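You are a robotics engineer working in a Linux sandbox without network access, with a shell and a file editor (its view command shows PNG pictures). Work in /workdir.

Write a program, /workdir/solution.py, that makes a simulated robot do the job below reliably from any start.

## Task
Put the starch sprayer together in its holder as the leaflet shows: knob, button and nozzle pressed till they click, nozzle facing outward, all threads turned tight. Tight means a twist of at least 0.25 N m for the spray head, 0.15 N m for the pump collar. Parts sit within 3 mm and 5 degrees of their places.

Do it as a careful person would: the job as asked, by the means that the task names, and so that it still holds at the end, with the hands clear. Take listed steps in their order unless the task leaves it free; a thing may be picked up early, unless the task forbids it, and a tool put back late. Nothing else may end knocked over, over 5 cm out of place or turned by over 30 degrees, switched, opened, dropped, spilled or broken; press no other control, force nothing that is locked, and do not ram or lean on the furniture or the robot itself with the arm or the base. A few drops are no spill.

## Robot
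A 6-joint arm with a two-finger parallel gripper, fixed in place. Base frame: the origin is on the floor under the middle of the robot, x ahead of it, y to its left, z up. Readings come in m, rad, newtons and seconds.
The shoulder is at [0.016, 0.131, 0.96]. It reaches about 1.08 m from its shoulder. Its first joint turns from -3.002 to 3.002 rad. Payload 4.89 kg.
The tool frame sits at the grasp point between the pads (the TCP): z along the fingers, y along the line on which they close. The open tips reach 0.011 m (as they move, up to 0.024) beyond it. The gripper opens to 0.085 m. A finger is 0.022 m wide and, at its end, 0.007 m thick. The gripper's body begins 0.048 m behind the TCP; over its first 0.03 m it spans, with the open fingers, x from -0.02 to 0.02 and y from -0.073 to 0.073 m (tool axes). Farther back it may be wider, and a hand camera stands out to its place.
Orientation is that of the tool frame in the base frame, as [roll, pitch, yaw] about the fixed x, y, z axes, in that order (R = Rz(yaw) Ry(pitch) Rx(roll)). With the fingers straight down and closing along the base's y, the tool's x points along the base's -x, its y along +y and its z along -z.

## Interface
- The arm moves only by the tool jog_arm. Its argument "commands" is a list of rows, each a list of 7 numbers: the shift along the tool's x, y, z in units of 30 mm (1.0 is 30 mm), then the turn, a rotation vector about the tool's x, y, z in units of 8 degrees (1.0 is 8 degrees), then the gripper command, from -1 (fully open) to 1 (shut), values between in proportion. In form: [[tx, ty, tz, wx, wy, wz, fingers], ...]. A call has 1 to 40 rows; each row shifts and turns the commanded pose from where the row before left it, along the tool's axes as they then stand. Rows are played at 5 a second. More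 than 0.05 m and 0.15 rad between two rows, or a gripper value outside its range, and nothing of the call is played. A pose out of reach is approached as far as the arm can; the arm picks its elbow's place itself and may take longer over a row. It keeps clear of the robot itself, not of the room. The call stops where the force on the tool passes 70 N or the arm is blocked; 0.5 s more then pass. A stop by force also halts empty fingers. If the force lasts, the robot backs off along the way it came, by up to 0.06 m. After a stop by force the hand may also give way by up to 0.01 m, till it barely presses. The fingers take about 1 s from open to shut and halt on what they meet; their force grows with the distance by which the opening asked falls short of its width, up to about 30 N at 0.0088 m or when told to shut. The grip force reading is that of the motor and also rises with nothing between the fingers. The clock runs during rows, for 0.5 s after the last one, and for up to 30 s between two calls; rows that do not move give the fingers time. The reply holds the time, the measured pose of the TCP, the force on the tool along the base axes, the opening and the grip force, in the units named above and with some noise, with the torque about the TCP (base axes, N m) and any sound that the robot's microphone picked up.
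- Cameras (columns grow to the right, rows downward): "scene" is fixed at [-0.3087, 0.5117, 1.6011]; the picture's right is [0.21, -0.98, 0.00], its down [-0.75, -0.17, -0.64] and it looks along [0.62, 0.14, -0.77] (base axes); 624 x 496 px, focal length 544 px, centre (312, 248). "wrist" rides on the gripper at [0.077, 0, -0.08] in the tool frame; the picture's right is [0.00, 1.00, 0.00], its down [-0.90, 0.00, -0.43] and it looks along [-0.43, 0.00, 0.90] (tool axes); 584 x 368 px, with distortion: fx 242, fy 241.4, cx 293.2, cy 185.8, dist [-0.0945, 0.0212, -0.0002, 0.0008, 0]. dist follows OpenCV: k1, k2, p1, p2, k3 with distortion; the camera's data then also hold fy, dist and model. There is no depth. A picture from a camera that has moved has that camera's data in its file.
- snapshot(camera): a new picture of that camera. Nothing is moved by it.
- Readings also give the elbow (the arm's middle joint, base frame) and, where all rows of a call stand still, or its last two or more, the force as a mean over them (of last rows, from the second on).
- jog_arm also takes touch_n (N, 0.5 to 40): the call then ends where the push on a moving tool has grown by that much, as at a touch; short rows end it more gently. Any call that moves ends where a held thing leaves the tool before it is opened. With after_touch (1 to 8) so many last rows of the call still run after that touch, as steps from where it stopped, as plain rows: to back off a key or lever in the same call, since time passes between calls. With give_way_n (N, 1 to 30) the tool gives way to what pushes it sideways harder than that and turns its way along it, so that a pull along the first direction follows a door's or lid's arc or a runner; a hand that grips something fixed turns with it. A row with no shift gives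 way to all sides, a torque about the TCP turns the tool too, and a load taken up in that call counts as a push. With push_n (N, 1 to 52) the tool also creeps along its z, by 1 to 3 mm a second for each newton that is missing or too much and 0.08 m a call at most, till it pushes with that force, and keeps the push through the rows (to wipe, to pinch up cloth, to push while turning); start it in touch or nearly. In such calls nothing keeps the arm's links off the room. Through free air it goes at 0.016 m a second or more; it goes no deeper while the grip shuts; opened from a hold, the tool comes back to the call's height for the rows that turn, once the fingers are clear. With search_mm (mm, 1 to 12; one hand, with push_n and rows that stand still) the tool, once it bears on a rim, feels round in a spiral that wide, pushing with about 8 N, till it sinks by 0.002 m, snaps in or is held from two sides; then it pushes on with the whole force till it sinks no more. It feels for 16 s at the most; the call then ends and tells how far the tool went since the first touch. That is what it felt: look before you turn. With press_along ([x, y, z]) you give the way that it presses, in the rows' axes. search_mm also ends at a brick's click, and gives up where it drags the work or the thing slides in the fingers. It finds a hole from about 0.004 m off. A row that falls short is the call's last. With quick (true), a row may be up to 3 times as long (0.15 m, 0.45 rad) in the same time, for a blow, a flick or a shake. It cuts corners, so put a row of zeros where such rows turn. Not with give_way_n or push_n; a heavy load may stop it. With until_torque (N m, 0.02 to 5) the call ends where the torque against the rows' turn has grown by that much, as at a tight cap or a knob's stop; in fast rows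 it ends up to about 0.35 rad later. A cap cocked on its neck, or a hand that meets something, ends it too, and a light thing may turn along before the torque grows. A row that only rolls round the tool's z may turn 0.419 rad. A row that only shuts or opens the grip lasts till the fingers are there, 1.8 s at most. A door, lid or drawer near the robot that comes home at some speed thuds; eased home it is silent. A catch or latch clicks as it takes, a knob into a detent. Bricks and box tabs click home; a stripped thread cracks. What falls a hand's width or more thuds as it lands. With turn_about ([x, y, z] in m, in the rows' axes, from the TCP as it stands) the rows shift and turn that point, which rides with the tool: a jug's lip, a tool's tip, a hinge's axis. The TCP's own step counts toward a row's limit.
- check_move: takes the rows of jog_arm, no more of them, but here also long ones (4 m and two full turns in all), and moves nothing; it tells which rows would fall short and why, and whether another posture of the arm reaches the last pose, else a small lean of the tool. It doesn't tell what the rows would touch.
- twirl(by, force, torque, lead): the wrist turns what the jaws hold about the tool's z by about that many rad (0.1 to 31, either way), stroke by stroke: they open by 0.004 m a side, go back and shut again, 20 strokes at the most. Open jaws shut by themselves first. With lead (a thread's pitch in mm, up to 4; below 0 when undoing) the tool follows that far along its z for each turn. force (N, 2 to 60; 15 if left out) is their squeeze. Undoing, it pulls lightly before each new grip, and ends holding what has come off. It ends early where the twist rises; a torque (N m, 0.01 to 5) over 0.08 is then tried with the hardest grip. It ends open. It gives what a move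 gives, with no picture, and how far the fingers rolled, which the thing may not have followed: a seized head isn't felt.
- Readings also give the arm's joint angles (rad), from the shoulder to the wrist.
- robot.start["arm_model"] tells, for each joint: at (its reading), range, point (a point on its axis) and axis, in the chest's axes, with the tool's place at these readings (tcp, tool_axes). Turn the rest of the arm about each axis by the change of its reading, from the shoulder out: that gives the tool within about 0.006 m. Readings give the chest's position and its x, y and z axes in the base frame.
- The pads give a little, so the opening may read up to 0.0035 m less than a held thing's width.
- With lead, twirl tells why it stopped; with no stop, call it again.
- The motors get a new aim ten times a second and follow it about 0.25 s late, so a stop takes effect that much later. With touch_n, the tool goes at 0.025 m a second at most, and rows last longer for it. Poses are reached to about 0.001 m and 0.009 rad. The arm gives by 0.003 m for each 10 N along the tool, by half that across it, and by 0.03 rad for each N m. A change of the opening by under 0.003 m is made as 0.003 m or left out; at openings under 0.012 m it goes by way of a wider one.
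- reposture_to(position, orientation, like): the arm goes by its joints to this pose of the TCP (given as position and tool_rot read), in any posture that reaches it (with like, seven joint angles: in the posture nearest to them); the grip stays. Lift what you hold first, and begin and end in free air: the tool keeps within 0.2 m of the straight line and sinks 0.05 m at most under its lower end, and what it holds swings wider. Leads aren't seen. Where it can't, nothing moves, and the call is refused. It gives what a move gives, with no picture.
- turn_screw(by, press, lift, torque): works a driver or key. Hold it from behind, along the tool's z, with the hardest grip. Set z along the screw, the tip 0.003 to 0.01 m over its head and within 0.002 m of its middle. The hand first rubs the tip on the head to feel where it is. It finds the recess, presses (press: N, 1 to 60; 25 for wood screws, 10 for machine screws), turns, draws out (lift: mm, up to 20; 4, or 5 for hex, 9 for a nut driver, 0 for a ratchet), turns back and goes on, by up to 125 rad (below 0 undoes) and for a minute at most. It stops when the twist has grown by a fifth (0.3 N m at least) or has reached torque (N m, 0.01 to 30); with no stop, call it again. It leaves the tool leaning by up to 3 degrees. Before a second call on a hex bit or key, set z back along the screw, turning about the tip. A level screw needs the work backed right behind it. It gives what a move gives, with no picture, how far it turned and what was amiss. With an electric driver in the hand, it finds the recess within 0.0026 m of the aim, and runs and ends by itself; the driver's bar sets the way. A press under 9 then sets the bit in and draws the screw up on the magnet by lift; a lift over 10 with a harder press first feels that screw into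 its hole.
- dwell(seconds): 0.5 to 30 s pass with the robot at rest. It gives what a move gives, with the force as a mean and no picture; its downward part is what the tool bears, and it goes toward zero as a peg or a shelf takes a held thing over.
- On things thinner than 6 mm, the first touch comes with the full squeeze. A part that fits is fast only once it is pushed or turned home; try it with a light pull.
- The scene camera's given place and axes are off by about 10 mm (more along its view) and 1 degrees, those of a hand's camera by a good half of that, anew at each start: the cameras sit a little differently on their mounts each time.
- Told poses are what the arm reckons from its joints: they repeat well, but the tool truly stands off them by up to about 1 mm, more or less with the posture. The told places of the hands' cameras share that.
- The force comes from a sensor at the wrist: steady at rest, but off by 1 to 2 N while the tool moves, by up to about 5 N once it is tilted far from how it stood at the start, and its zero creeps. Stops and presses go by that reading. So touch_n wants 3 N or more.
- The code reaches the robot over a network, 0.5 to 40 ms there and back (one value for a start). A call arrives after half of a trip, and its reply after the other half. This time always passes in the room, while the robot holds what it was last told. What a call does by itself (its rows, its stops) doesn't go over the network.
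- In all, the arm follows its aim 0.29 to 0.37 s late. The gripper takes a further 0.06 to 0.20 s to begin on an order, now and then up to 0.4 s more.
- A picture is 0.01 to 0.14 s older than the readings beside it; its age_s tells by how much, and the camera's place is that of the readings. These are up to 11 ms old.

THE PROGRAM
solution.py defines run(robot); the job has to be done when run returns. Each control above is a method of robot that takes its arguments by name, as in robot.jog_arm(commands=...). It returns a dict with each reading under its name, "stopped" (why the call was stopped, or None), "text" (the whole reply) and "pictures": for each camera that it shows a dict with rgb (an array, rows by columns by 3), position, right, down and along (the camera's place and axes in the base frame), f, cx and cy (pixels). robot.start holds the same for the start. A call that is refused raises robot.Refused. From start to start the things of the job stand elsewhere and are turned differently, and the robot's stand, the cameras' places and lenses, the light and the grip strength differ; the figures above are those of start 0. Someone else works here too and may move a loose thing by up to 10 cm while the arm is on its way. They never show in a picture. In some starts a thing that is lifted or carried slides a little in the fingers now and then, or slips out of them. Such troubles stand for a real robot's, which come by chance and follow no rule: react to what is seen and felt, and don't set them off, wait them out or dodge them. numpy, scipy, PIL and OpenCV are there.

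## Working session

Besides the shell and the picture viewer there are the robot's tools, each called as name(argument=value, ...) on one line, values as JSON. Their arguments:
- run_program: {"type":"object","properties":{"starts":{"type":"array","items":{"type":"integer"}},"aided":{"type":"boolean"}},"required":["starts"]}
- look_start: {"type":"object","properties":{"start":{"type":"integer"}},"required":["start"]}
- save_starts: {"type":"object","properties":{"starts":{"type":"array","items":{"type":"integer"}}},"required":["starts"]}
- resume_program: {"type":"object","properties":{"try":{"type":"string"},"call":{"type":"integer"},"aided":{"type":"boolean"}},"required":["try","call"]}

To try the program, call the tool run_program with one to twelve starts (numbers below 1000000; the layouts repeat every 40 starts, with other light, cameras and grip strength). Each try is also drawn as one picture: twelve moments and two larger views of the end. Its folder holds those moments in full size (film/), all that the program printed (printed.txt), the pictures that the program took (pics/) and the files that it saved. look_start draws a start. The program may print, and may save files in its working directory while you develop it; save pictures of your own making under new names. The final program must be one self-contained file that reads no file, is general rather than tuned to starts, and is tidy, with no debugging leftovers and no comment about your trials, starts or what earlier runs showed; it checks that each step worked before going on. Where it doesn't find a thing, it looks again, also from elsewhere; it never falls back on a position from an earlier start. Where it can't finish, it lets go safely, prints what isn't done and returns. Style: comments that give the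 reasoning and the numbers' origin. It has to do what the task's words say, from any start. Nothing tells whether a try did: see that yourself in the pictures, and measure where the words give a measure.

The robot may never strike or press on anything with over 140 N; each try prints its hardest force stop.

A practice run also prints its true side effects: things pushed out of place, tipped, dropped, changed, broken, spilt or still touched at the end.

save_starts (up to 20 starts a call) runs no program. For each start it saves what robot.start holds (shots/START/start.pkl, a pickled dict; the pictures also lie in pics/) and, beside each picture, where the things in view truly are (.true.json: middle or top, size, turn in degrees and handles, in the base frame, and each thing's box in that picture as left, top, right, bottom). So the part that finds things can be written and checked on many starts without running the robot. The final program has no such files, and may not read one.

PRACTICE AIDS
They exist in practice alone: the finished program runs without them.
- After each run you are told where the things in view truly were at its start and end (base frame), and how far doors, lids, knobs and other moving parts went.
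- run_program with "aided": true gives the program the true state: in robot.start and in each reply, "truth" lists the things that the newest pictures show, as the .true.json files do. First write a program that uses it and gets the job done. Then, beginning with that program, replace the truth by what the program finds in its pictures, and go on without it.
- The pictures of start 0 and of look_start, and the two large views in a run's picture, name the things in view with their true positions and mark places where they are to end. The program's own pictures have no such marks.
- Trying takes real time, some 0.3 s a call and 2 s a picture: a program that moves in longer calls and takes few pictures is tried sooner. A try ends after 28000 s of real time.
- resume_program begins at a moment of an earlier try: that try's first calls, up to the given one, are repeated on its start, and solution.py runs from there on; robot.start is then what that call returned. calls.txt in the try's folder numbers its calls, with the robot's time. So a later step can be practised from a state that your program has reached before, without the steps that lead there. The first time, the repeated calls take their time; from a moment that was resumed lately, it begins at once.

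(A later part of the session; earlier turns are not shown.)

```bash
cd /workdir; ls; ls dev tmp runs; cat dev/base.py dev/e10.py
```

```text
dev
pics
runs
shots
solution.py
start0
tmp
dev:
ba0.py
base.py
crop.py
e1.py
e10.py
e11.py
e2.py
e3.py
e4.py
e5.py
e6.py
e7.py
e8.py
e9.py
meas.py
sheet.py

runs:
002_start1
004_start36
005_start6
006_start1
007_start1
008_start1
009_start1
010_start1
011_start41
012_start41
013_start41
014_start81
015_start1
015_start110
015_start160
015_start41
015_start47
015_start52
015_start66
015_start81

tmp:
a.png
all.txt
fk.py
list.py
list2.py
m0.png
m1.py
m16.png
m2.py
m24.png
m3.py
m32.png
m4.py
m8.png
mont.py
import numpy as np, cv2, pickle, time
from scipy.spatial.transform import Rotation as Rot

def down(yaw):
    """fingers down, tool x along heading yaw"""
    c, s = np.cos(yaw), np.sin(yaw)
    return np.array([[c, s, 0], [s, -c, 0], [0, 0, -1.0]])

class A:
    def __init__(s, robot):
        s.r = robot; s.last = robot.start; s.g = -1.0; s.n = 0; s.log=[]
        s.sync()
    def sync(s):
        s.p = np.array(s.last['position']); s.R = Rot.from_euler('xyz', s.last['tool_rot']).as_matrix()
    def rows(s, p, R, step=0.045, turn=0.14):
        p = np.asarray(p, float)
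        rv = Rot.from_matrix(s.R.T @ R).as_rotvec()
        n = max(1, int(np.ceil(max(np.linalg.norm(p - s.p) / step, np.linalg.norm(rv) / turn))))
        out = []; Rk = s.R
        for k in range(n):
            out.append(list(Rk.T @ (p - s.p) / n / 0.03) + list(rv / n / np.radians(8)) + [s.g])
            Rk = Rk @ Rot.from_rotvec(rv / n).as_matrix()
        return out
    def go(s, p, R=None, step=0.045, turn=0.14, pad=0, **kw):
        R = s.R if R is None else R
        rows = s.rows(p, R, step, turn) + [[0]*6+[s.g]]*pad
        for i in range(0, len(rows), 40):
            s.last = s.r.jog_arm(commands=[[float(x) for x in r] for r in rows[i:i+40]], **kw)
            if s.last['stopped']:
                if 'as much as was asked' not in s.last['stopped']: print('STOP', s.last['stopped'])
                break
        s.sync()
        return s.last
    def grip(s, w):
        s.g = float(np.clip(1 - 2 * w / 0.085, -1, 1))
        s.last = s.r.jog_arm(commands=[[0]*6+[s.g]]); s.sync()
        return s.last
    def snap(s, name, cam='wrist'):
        r = s.r.snapshot(camera=cam)
        s.log.append((name, {k:v for k,v in r.items()}))
        pickle.dump(s.log, open('log.pkl', 'wb'))
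        return r
def truth(r):
    return {t['name']: t for t in r['truth']}
def frame(r):
    T = truth(r); pl = T['pump plunger']; a = np.radians(pl['yaw'])
    H = Rot.from_euler('z', a).as_matrix()
    b = np.array(pl['centre']) + H @ [0.15, -0.12, 0]; b[2] = 0.74
    return b, H, a
def tipz(w): return -0.033 + np.sqrt(0.0575**2 - (w/2 - 0.0055)**2)
def rep(tag, r):
    print(tag, 't', r['time_s'], r['position'], r['tool_rot'], 'F', r['wrist_force'], 'T', r['wrist_torque'], 'op', r['opening'], r['grip_force'], 'q7', r['joint angles'][6], '|', r['stopped'],
          {k: v for k, v in r.items() if k not in ('stopped','text','time_s','position','tool_rot','wrist_force','wrist_torque','opening','grip_force','joint angles','elbow',"joints allow a turn about the tool's z of",'chest position','chest axes','truth','pictures','arm_model')})
def tr(a, *names):
    T = truth(a.snap('s', 'scene'))
    for n in names:
        if n in T: print('   TRUE', n, T[n]['centre'], T[n]['yaw'], T[n]['tilt'], T[n]['foot_top_z'], {k: v for k, v in T[n].items() if k not in ('name','centre','yaw','tilt','foot_top_z','size','box')})
    return T
def rep(tag, r):
    print(tag, r['position'], 'yaw %.1f' % np.degrees(r['tool_rot'][2]), 'F', r.get('mean force', r['wrist_force']), 'Tz', r['wrist_torque'][2], 'op', r['opening'], r['grip_force'], '|', (r['stopped'] or '')[:90],
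          {k: v for k, v in r.items() if not k.startswith('stopped') and k not in ('mean force','text','time_s','position','tool_rot','wrist_force','wrist_torque','opening','grip_force','joint angles','elbow',"joints allow a turn about the tool's z of",'chest position','chest axes','truth','pictures','arm_model')} or '')
def pick(a, c, yaw, ztip, w, close, zup=0.98, op=0.018):
    R = down(yaw); a.go([a.p[0], a.p[1], max(a.p[2], 0.96)]); a.go([c[0], c[1], 0.96], R); a.grip(w + op)
    z = 0.74 + ztip + tipz(w); a.go([c[0], c[1], z + 0.04], R); a.go([c[0], c[1], z], R, step=0.01, pad=2); rep('grip', a.grip(close))
    a.go([c[0], c[1], zup], R, step=0.02); a.snap('held'); return z
def run(robot):
    a = A(robot); T = truth(robot.start); b = np.array([0.2950, 0.7102, 0.74]); Y = -np.pi/2; R0 = down(Y)
    def press(n, name):
        for k in range(n):
            r = robot.jog_arm(commands=[[0, 0, 1.5/30, 0, 0, 0, a.g]] + [[0]*6+[a.g]]*2)
            print('  ', r['position'][2], r['mean force'], r['stopped'], r.get('sound'), [k for k in r if 'sound' in k or 'hear' in k or 'micro' in k], r['text'][r['text'].find('chest axes')+60:].replace('\n', ';')[-80:])
            if r['mean force'][2] > 36: break
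        a.last = r; a.sync(); tr(a, name)
        robot.jog_arm(commands=[[0, 0, -0.5, 0, 0, 0, a.g]])
    for n, zt, cl in [('dip tube', 0.097, 0.034), ('sealing ring', 0.013, 0.034)]:
        z = pick(a, T[n]['centre'], Y, zt, 0.04, cl, 1.0)
        a.go([b[0], b[1], 1.0], R0, step=0.02); a.go([b[0], b[1], 0.892], R0, step=0.01, pad=2); a.go([b[0], b[1], 0.878], R0, step=0.001, touch_n=4)
        a.go(a.p + [0, 0, 0.001]); a.grip(0.055); tr(a, n)
    h = T['spray head']; hy = np.radians(h['yaw']); c = np.array(h['centre']) + 0.0055 * np.array([np.cos(hy), np.sin(hy), 0])
    z = pick(a, c, hy, 0.033, 0.032, 0.02)
    a.go([b[0], b[1], 0.96], R0, step=0.02); R1 = down(0); a.go(a.p, R1); a.go([b[0], b[1], z + 0.125], R1, step=0.01, pad=2)
    rep('ins', a.go([b[0], b[1], z + 0.09], R1, step=0.002, touch_n=4)); tr(a, 'spray head')
    r = robot.twirl(by=14, force=20, torque=0.35, lead=4); rep('twirl', r); tr(a, 'spray head', 'starch bottle')
    a.last = r; a.sync(); a.g = 1 - 2 * 0.0476 / 0.085; a.go(a.p + [0, 0, 0.05]); a.go(a.p, R0); a.snap('head')
    z = pick(a, T['pump barrel']['centre'], Y, 0.085, 0.03, 0.022, 1.02)
    a.go([b[0], b[1], 1.02], R0, step=0.02); a.go([b[0], b[1], z + 0.158], R0, step=0.01, pad=2); a.snap('over')
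    rep('ins', a.go([b[0], b[1], z + 0.05], R0, step=0.004, touch_n=4))
    a.go(a.p + [0, 0, 0.001]); a.grip(0.045); tr(a, 'pump barrel'); a.go(a.p + [0, 0, 0.04]); a.snap('barrel')
    z = pick(a, T['pump plunger']['centre'], Y, 0.102, 0.008, 0.0, 1.04)
    a.go([b[0], b[1], 1.04], R0, step=0.02); a.go([b[0], b[1], z + 0.158], R0, step=0.01, pad=2); a.snap('over')
    rep('ins', a.go([b[0], b[1], z + 0.05], R0, step=0.004, touch_n=4))
    a.go(a.p + [0, 0, 0.001]); a.grip(0.03); tr(a, 'pump plunger'); a.go(a.p + [0, 0, 0.04]); a.snap('plunger')
    z = pick(a, T['pump collar']['centre'], 0, 0.005, 0.04, 0.03, 1.0)
    a.go([b[0], b[1], 1.0], R0, step=0.02); a.go([b[0], b[1], z + 0.185], R0, step=0.01, pad=2); a.snap('over')
    rep('ins', a.go([b[0], b[1], z + 0.12], R0, step=0.002, touch_n=4)); tr(a, 'pump collar')
    r = robot.twirl(by=15.0, force=20, torque=0.2, lead=3); rep('twirl', r); tr(a, 'pump collar', 'spray head')
    a.last = r; a.sync(); a.g = 1 - 2 * 0.056 / 0.085; a.go(a.p + [0, 0, 0.06]); a.go(a.p, R0); a.snap('collar')
    z = pick(a, T['pump knob']['centre'], np.pi, 0.006, 0.036, 0.026, 1.0)
    a.go([b[0], b[1], 1.0], R0, step=0.02); a.go([b[0], b[1], z + 0.182], R0, step=0.01, pad=2); a.snap('over')
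    rep('ins', a.go([b[0], b[1], z + 0.15], R0, step=0.001, touch_n=4)); tr(a, 'pump knob', 'pump plunger')
    press(20, 'pump knob'); a.grip(0.055); a.go(a.p + [0, 0, 0.04]); T2 = tr(a, 'pump knob', 'spray head'); a.snap('knob')
    hy = np.radians(T2['spray head']['yaw']); ex = np.array([np.cos(hy), np.sin(hy), 0])
    z = pick(a, T['thumb button']['centre'], Y, 0.010, 0.018, 0.008, 1.0); t = b - 0.05 * ex; R1 = down(hy + np.pi)
    a.go([t[0], t[1], 1.0], R1, step=0.02); a.go([t[0], t[1], z + 0.135], R1, step=0.01, pad=2); a.snap('over')
    rep('ins', a.go([t[0], t[1], z + 0.11], R1, step=0.001, touch_n=4)); tr(a, 'thumb button'); a.snap('in')
    press(20, 'thumb button'); a.grip(0.03); a.go(a.p + [0, 0, 0.04]); tr(a, 'thumb button'); a.snap('button')
    h = T['spray nozzle']; ny = np.radians(h['yaw']); c = np.array(h['centre']) - 0.0045 * np.array([np.cos(ny), np.sin(ny), 0])
    z = pick(a, c, ny, 0.007, 0.019, 0.008, 1.0); t = b + 0.055 * ex; R1 = down(hy)
    a.go([t[0], t[1], 1.0], R1, step=0.02); a.go([t[0], t[1], z + 0.148], R1, step=0.01, pad=2); a.snap('over')
    rep('ins', a.go([t[0], t[1], z + 0.12], R1, step=0.001, touch_n=4)); tr(a, 'spray nozzle'); a.snap('in')
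    press(20, 'spray nozzle'); a.grip(0.03); a.go(a.p + [0, 0, 0.04]); tr(a, 'spray nozzle', 'spray head', 'starch bottle'); a.snap('nozzle')
    a.go(a.p + [0, 0, 0.05]); a.grip(0.085); a.go(b + [0, -0.03, 0.25], R0 @ Rot.from_rotvec([0, -0.5, 0]).as_matrix()); a.snap('end')
```

```bash
cd /workdir; cat dev/ba0.py dev/meas.py dev/sheet.py dev/crop.py tmp/list.py tmp/list2.py tmp/fk.py
```

```text
import pickle, sys, cv2, numpy as np, time
from scipy.spatial.transform import Rotation as Rot
from scipy.optimize import least_squares
def KD(p): return np.array([[p['f'],0,p['cx']],[0,p.get('fy',p['f']),p['cy']],[0,0,1.]]), np.array(p.get('dist',np.zeros(5)),float)
def pose(p):
    R=np.stack([p['right'],p['down'],p['along']],1); U,_,V=np.linalg.svd(R); return U@V,np.array(p['position'])
def und(p,uv):
    K,D=KD(p); return cv2.undistortPointsIter(np.float64(uv).reshape(-1,1,2),K,D,None,None,(3,30,1e-9)).reshape(-1,2)
def calibrate(P, verbose=True, intr=False):
    sift=cv2.SIFT_create(contrastThreshold=0.02, enable_precise_upscale=True)
    F=[]
    for p in P:
        g=cv2.cvtColor(p['rgb'],cv2.COLOR_RGB2GRAY)
        k,d=sift.detectAndCompute(g,None); uv=np.array([x.pt for x in k]); F.append((uv,d,np.array([x.size for x in k])))
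    bf=cv2.BFMatcher(); pairs=[]
    for i in range(len(P)):
        for j in range(i+1,len(P)):
            m=[a for a,b in bf.knnMatch(F[i][1],F[j][1],k=2) if a.distance<0.75*b.distance and F[i][2][a.queryIdx]<8]
            if not m: continue
            a=F[i][0][[x.queryIdx for x in m]]; b=F[j][0][[x.trainIdx for x in m]]
            ok=np.linalg.norm(a-b,axis=1)>4
            if ok.any() and np.linalg.norm(P[i]['position']-P[j]['position'])>0.03: pairs.append([i,j,a[ok],b[ok]])
    T=[pose(p) for p in P]
    def res(x,pairs):
        dR=Rot.from_rotvec(x[:3]).as_matrix(); out=[]
        for i,j,a,b in pairs:
            Q=dict(P[0])
            if len(x)>6: Q['f']*=1+x[6]; Q['fy']*=1+x[6]; Q['cx']+=x[7]*100; Q['cy']+=x[8]*100; Q['dist']=Q['dist']+[x[9],0,0,0,0]
            ra=np.c_[und(Q,a),np.ones(len(a))]@(T[i][0]@dR).T; rb=np.c_[und(Q,b),np.ones(len(a))]@(T[j][0]@dR).T
            t=T[j][1]+T[j][0]@x[3:6]-T[i][1]-T[i][0]@x[3:6]
            na=np.cross(t,rb)@(T[i][0]@dR); nb=np.cross(t,ra)@(T[j][0]@dR)
            out.append(242*(np.cross(t,ra)*rb).sum(1)/np.sqrt((na[:,:2]**2).sum(1)+(nb[:,:2]**2).sum(1)))
        return out
    x=np.zeros(10 if intr else 6)
    for th,fs in [(15,2),(3,0.5),(1.2,0.3)]:
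        r=res(x,pairs); pp=[[i,j,a[abs(e)<th],b[abs(e)<th]] for (i,j,a,b),e in zip(pairs,r) if (abs(e)<th).sum()>3]
        s=least_squares(lambda x:np.concatenate(res(x,pp)),x,loss='cauchy',f_scale=fs,x_scale=0.01); x=s.x
    if verbose:
        cov=np.linalg.inv(s.jac.T@s.jac)*np.mean(s.fun**2)
        print('n',len(s.fun),'med',np.median(abs(s.fun)).round(3),'x',(x*1000).round(2),'sd',(np.sqrt(np.diag(cov))*1000).round(2))
    return x
if __name__=='__main__':
    L=pickle.load(open(sys.argv[1],'rb'))
    P=[r['pictures']['wrist'] for n,r in L]
    x=calibrate(P[:8]); calibrate(P[:8],intr=True); x=calibrate(P[:20]); calibrate(P[:20],intr=True); calibrate(P[:4]); calibrate(P[3:8])
    print(list(x))
import pickle, sys, cv2, numpy as np
sys.path.insert(0,'dev')
from scipy.spatial.transform import Rotation as Rot
from scipy.optimize import least_squares
from scipy.ndimage import map_coordinates
import ba0
from sheet import sheet
class V:
    def __init__(s,p,x):
        s.rgb=p['rgb']; R,t=ba0.pose(p); s.R=R@Rot.from_rotvec(x[:3]).as_matrix(); s.t=t+R@x[3:6]; s.K,s.D=ba0.KD(p); s.p=p
        s.f=cv2.GaussianBlur(s.rgb.astype(np.float32),(0,0),0.6)
    def proj(s,X):
        c=(np.asarray(X,float)-s.t)@s.R; x=c[...,0]/c[...,2]; y=c[...,1]/c[...,2]; r2=x*x+y*y; k1,k2,p1,p2,_=s.D
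        g=1+k1*r2+k2*r2*r2
        return np.stack([s.K[0,0]*(x*g+2*p1*x*y+p2*(r2+2*x*x))+s.K[0,2], s.K[1,1]*(y*g+p1*(r2+2*y*y)+2*p2*x*y)+s.K[1,2]],-1)
    def ray(s,uv):
        return np.c_[ba0.und(s.p,uv),np.ones(len(uv))]@s.R.T
    def hit(s,uv,z):
        d=s.ray(np.atleast_2d(uv)); return s.t+d*((z-s.t[2])/d[:,2])[:,None]
def load(path, x=None, n=None):
    L=pickle.load(open(path,'rb')); P=[]
    for nm,r in L:
        p=dict(list(r['pictures'].values())[0]); p['cx']-=0.5; p['cy']-=0.5; P.append(p)
    if x is None: x=ba0.calibrate([p for p in P if 'dist' in p][:n]); print(list(map(float,x)))
    return [V(p,np.array(x)) for p in P]
def plane(v,o,ex,ey,half,px=450,label=''):
    g=np.linspace(-half,half,px); X=np.array(o)+g[None,:,None]*np.array(ex)-g[:,None,None]*np.array(ey)
    uv=v.proj(X).astype(np.float32); im=cv2.remap(np.ascontiguousarray(v.rgb[:,:,::-1]),uv[...,0],uv[...,1],cv2.INTER_CUBIC)
    ov=im.copy(); st=0.005 if half<0.035 else 0.01
    for k in range(-int(half/st),int(half/st)+1):
        q=int(round((k*st+half)/2/half*(px-1))); c=(0,255,255) if k==0 else (255,255,255)
        cv2.line(ov,(q,0),(q,px),c,1); cv2.line(ov,(0,q),(px,q),c,1)
    im=cv2.addWeighted(im,0.75,ov,0.25,0); cv2.putText(im,label+f' g{st*1000:.0f}',(5,15),0,0.5,(0,255,255),1)
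    return im
def draw(v,curves,centre,half,px=450,label=''):
    c=v.proj(centre); s=px/(2*half)
    M=np.array([[s,0,px/2-s*c[0]],[0,s,px/2-s*c[1]]]); im=cv2.warpAffine(np.ascontiguousarray(v.rgb[:,:,::-1]),M,(px,px),flags=cv2.INTER_CUBIC)
    for X in curves:
        for q in v.proj(X)*s+M[:,2]: cv2.circle(im,(int(q[0]*16),int(q[1]*16)),12,(0,255,255),-1,cv2.LINE_AA,4)
    cv2.putText(im,label,(5,15),0,0.5,(0,255,255),1)
    return im
def circ(c,r,z,n=36):
    a=np.linspace(0,2*np.pi,n,endpoint=False); return np.c_[c[0]+r*np.cos(a),c[1]+r*np.sin(a),np.full(n,z)]
def fitc(views,c,r,z,fix=(),w0=3):
    x=np.array([c[0],c[1],r,z],float); free=[i for i in range(4) if i not in fix]
    for w in [w0,w0,2,1.5,1.5]:
        obs=[]
        for v in views:
            uv=v.proj(circ(x,x[2],x[3],90)); t=np.roll(uv,-1,0)-np.roll(uv,1,0); n=np.c_[t[:,1],-t[:,0]]; n/=np.linalg.norm(n,axis=1)[:,None]
            s=np.arange(-w,w+.01,0.1); S=uv[:,None]+s[None,:,None]*n[:,None]
            smp=lambda S:np.stack([map_coordinates(v.f[...,k],[S[...,1],S[...,0]],order=3) for k in range(3)],-1)
            g=np.linalg.norm(smp(S+0.5*n[:,None])-smp(S-0.5*n[:,None]),axis=-1); k=g.argmax(1); ok=(k>0)&(k<len(s)-1)&(g.max(1)>6)
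            obs.append((uv+s[k][:,None]*n,n,ok))
        def f(y):
            xx=x.copy(); xx[free]=y
            return np.concatenate([((v.proj(circ(xx,xx[2],xx[3],90))-q)*n).sum(1)[ok] for v,(q,n,ok) in zip(views,obs)])
        s=least_squares(f,x[free],loss='cauchy',f_scale=0.3,x_scale=0.001); x[free]=s.x
    print('fit xy %.4f %.4f  D %.2f  h %.2f  n %d med %.2f'%(x[0],x[1],2000*x[2],1000*(x[3]-0.74),len(s.fun),np.median(abs(s.fun))))
    return x
import pickle, sys, cv2, numpy as np
def sheet(ims, cols, out, scale=1.0):
    h=max(i.shape[0] for i in ims); w=max(i.shape[1] for i in ims)
    ims=[cv2.copyMakeBorder(i,0,h-i.shape[0],0,w-i.shape[1],0) for i in ims]
    while len(ims)%cols: ims.append(ims[0]*0)
    m=np.vstack([np.hstack(ims[i:i+cols]) for i in range(0,len(ims),cols)])
    if scale!=1: m=cv2.resize(m,None,fx=scale,fy=scale,interpolation=cv2.INTER_CUBIC if scale>1 else cv2.INTER_AREA)
    cv2.imwrite(out,m)
if __name__=='__main__':
    L=pickle.load(open(sys.argv[1],'rb'))
    idx=eval(sys.argv[2]); ims=[]
    for i in idx:
        n,r=L[i]; im=list(r['pictures'].values())[0]['rgb'][:,:,::-1].copy()
        cv2.putText(im,f'{i} {n}',(5,18),0,0.6,(0,255,255),1); ims.append(im)
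    sheet(ims,int(sys.argv[3]),'tmp/a.png',float(sys.argv[4]) if len(sys.argv)>4 else 1)
import pickle, sys, cv2, numpy as np
sys.path.insert(0,'dev')
from sheet import sheet
L=pickle.load(open(sys.argv[1],'rb'))
ims=[]
for it in eval(sys.argv[2]):
    i,cx,cy,h=it if isinstance(it,tuple) else (it,292,145,90)
    n,r=L[i]; im=list(r['pictures'].values())[0]['rgb'][:,:,::-1]
    im=cv2.getRectSubPix(np.ascontiguousarray(im),(2*h,2*h),(cx,cy)); im=cv2.resize(im,(450,450),interpolation=cv2.INTER_CUBIC)
    cv2.putText(im,f'{i} {n}',(5,18),0,0.6,(0,255,255),1); ims.append(im)
sheet(ims,int(sys.argv[3]),'tmp/a.png')
import pickle, numpy as np, cv2, json
names=set()
for s in range(40):
    d=pickle.load(open(f'shots/{s}/start.pkl','rb'))
    t=json.load(open(f'shots/{s}/pics/000_scene.true.json'))['things']
    T={x['name']:x for x in t}
    names|=set(T)
    pl=T['pump plunger']; r=T['sealing ring']
    a=np.radians(pl['yaw']); R=np.array([[np.cos(a),-np.sin(a)],[np.sin(a),np.cos(a)]])
    b=np.array(pl['centre'][:2])+R@[0.15,-0.12]
    out=f"{s:2d} yaw {pl['yaw']:5.0f} b {b.round(3)} "
    for n in ['sealing ring','dip tube','pump barrel','spray head','pump collar','pump knob','thumb button','spray nozzle']:
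        x=T[n]; p=R.T@(np.array(x['centre'][:2])-b)*1000
        out+=f" {n.split()[1][:4]}({p[0]:4.0f},{p[1]:4.0f},{(x['yaw']-pl['yaw']+180)%360-180:4.0f},{x['tilt']})"
    print(out)
    for x in t:
        if 'size' not in x or x['name'] not in ['sealing ring','dip tube','pump barrel','spray head','pump collar','pump knob','thumb button','spray nozzle','pump plunger','starch bottle']:
            if s in(5,): print('     ',x)
print(names)
import pickle, numpy as np, cv2, json
for s in range(40):
    d=pickle.load(open(f'shots/{s}/start.pkl','rb'))
    t=json.load(open(f'shots/{s}/pics/000_scene.true.json'))['things']
    T={x['name']:x for x in t}
    pl=T['pump plunger']; r=T['sealing ring']
    a=np.radians(pl['yaw']); R=np.array([[np.cos(a),-np.sin(a)],[np.sin(a),np.cos(a)]])
    b=np.array(pl['centre'][:2])+R@[0.15,-0.12]
    w=d['pictures']['wrist']; sc=d['pictures']['scene']
    print(s,pl['yaw'],'base in holder frame',(R.T@-b).round(3),'tcp',(R.T@(np.array(d['position'][:2])-b)).round(2),d['position'][2],d['tool_rot'],d['joint angles'],'f',w['f'],w['rgb'].shape[:2],sc['f'],'bottle' if 'starch bottle' in T else '', T.get('starch bottle',{}).get('centre'))
import pickle, numpy as np
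from scipy.spatial.transform import Rotation as Rot
def fk(q,m):
    P=np.array(m['point']+[m['tcp']]); A=np.array(m['axis']); Rt=np.array(m['tool_axes']).T
    for i in range(7):
        if i==2: continue
        R=Rot.from_rotvec(A[i]*(q[i]-m['at'][i])).as_matrix()
        P[i+1:]=(P[i+1:]-P[i])@R.T+P[i]; A[i+1:]=A[i+1:]@R.T; Rt=R@Rt
    return P+[0,0,0.96],A,Rt
m=pickle.load(open('shots/6/start.pkl','rb'))['arm_model']
H=Rot.from_euler('z',-np.pi/4).as_matrix(); b=np.array([0.6411,0.2941,0.7409])
for q in ([0.126, 0.942, 0.0, 0.733, 1.41, 1.257, -2.281],[-0.01, 0.595, 0.0, 1.271, 1.944, 1.459, 0.19],[0.11, 0.963, 0.0, 1.068, 1.897, 1.679, -0.67],[-0.054, 0.726, 0.0, 1.648, 2.676, 1.25, -0.792],[-0.054, 0.667, 0.0, 1.628, 2.166, 1.45, 0.723]):
    P,A,R=fk(q,m); print(((P-b)@H*1000).round()[3:].tolist(), 'w1 axis',(A[4]@H).round(2),'cam',((P[-1]+R@[0.077,0,-0.08]-b)@H*1000).round())
print(m)
for s in range(0,40,8):
    m=pickle.load(open(f'shots/{s}/start.pkl','rb'))['arm_model']
    P,A,R=fk([0,0,0,np.pi/2,np.pi/2,np.pi/2,0],m); print(P.round(4).tolist(),R.round(3).tolist())
```

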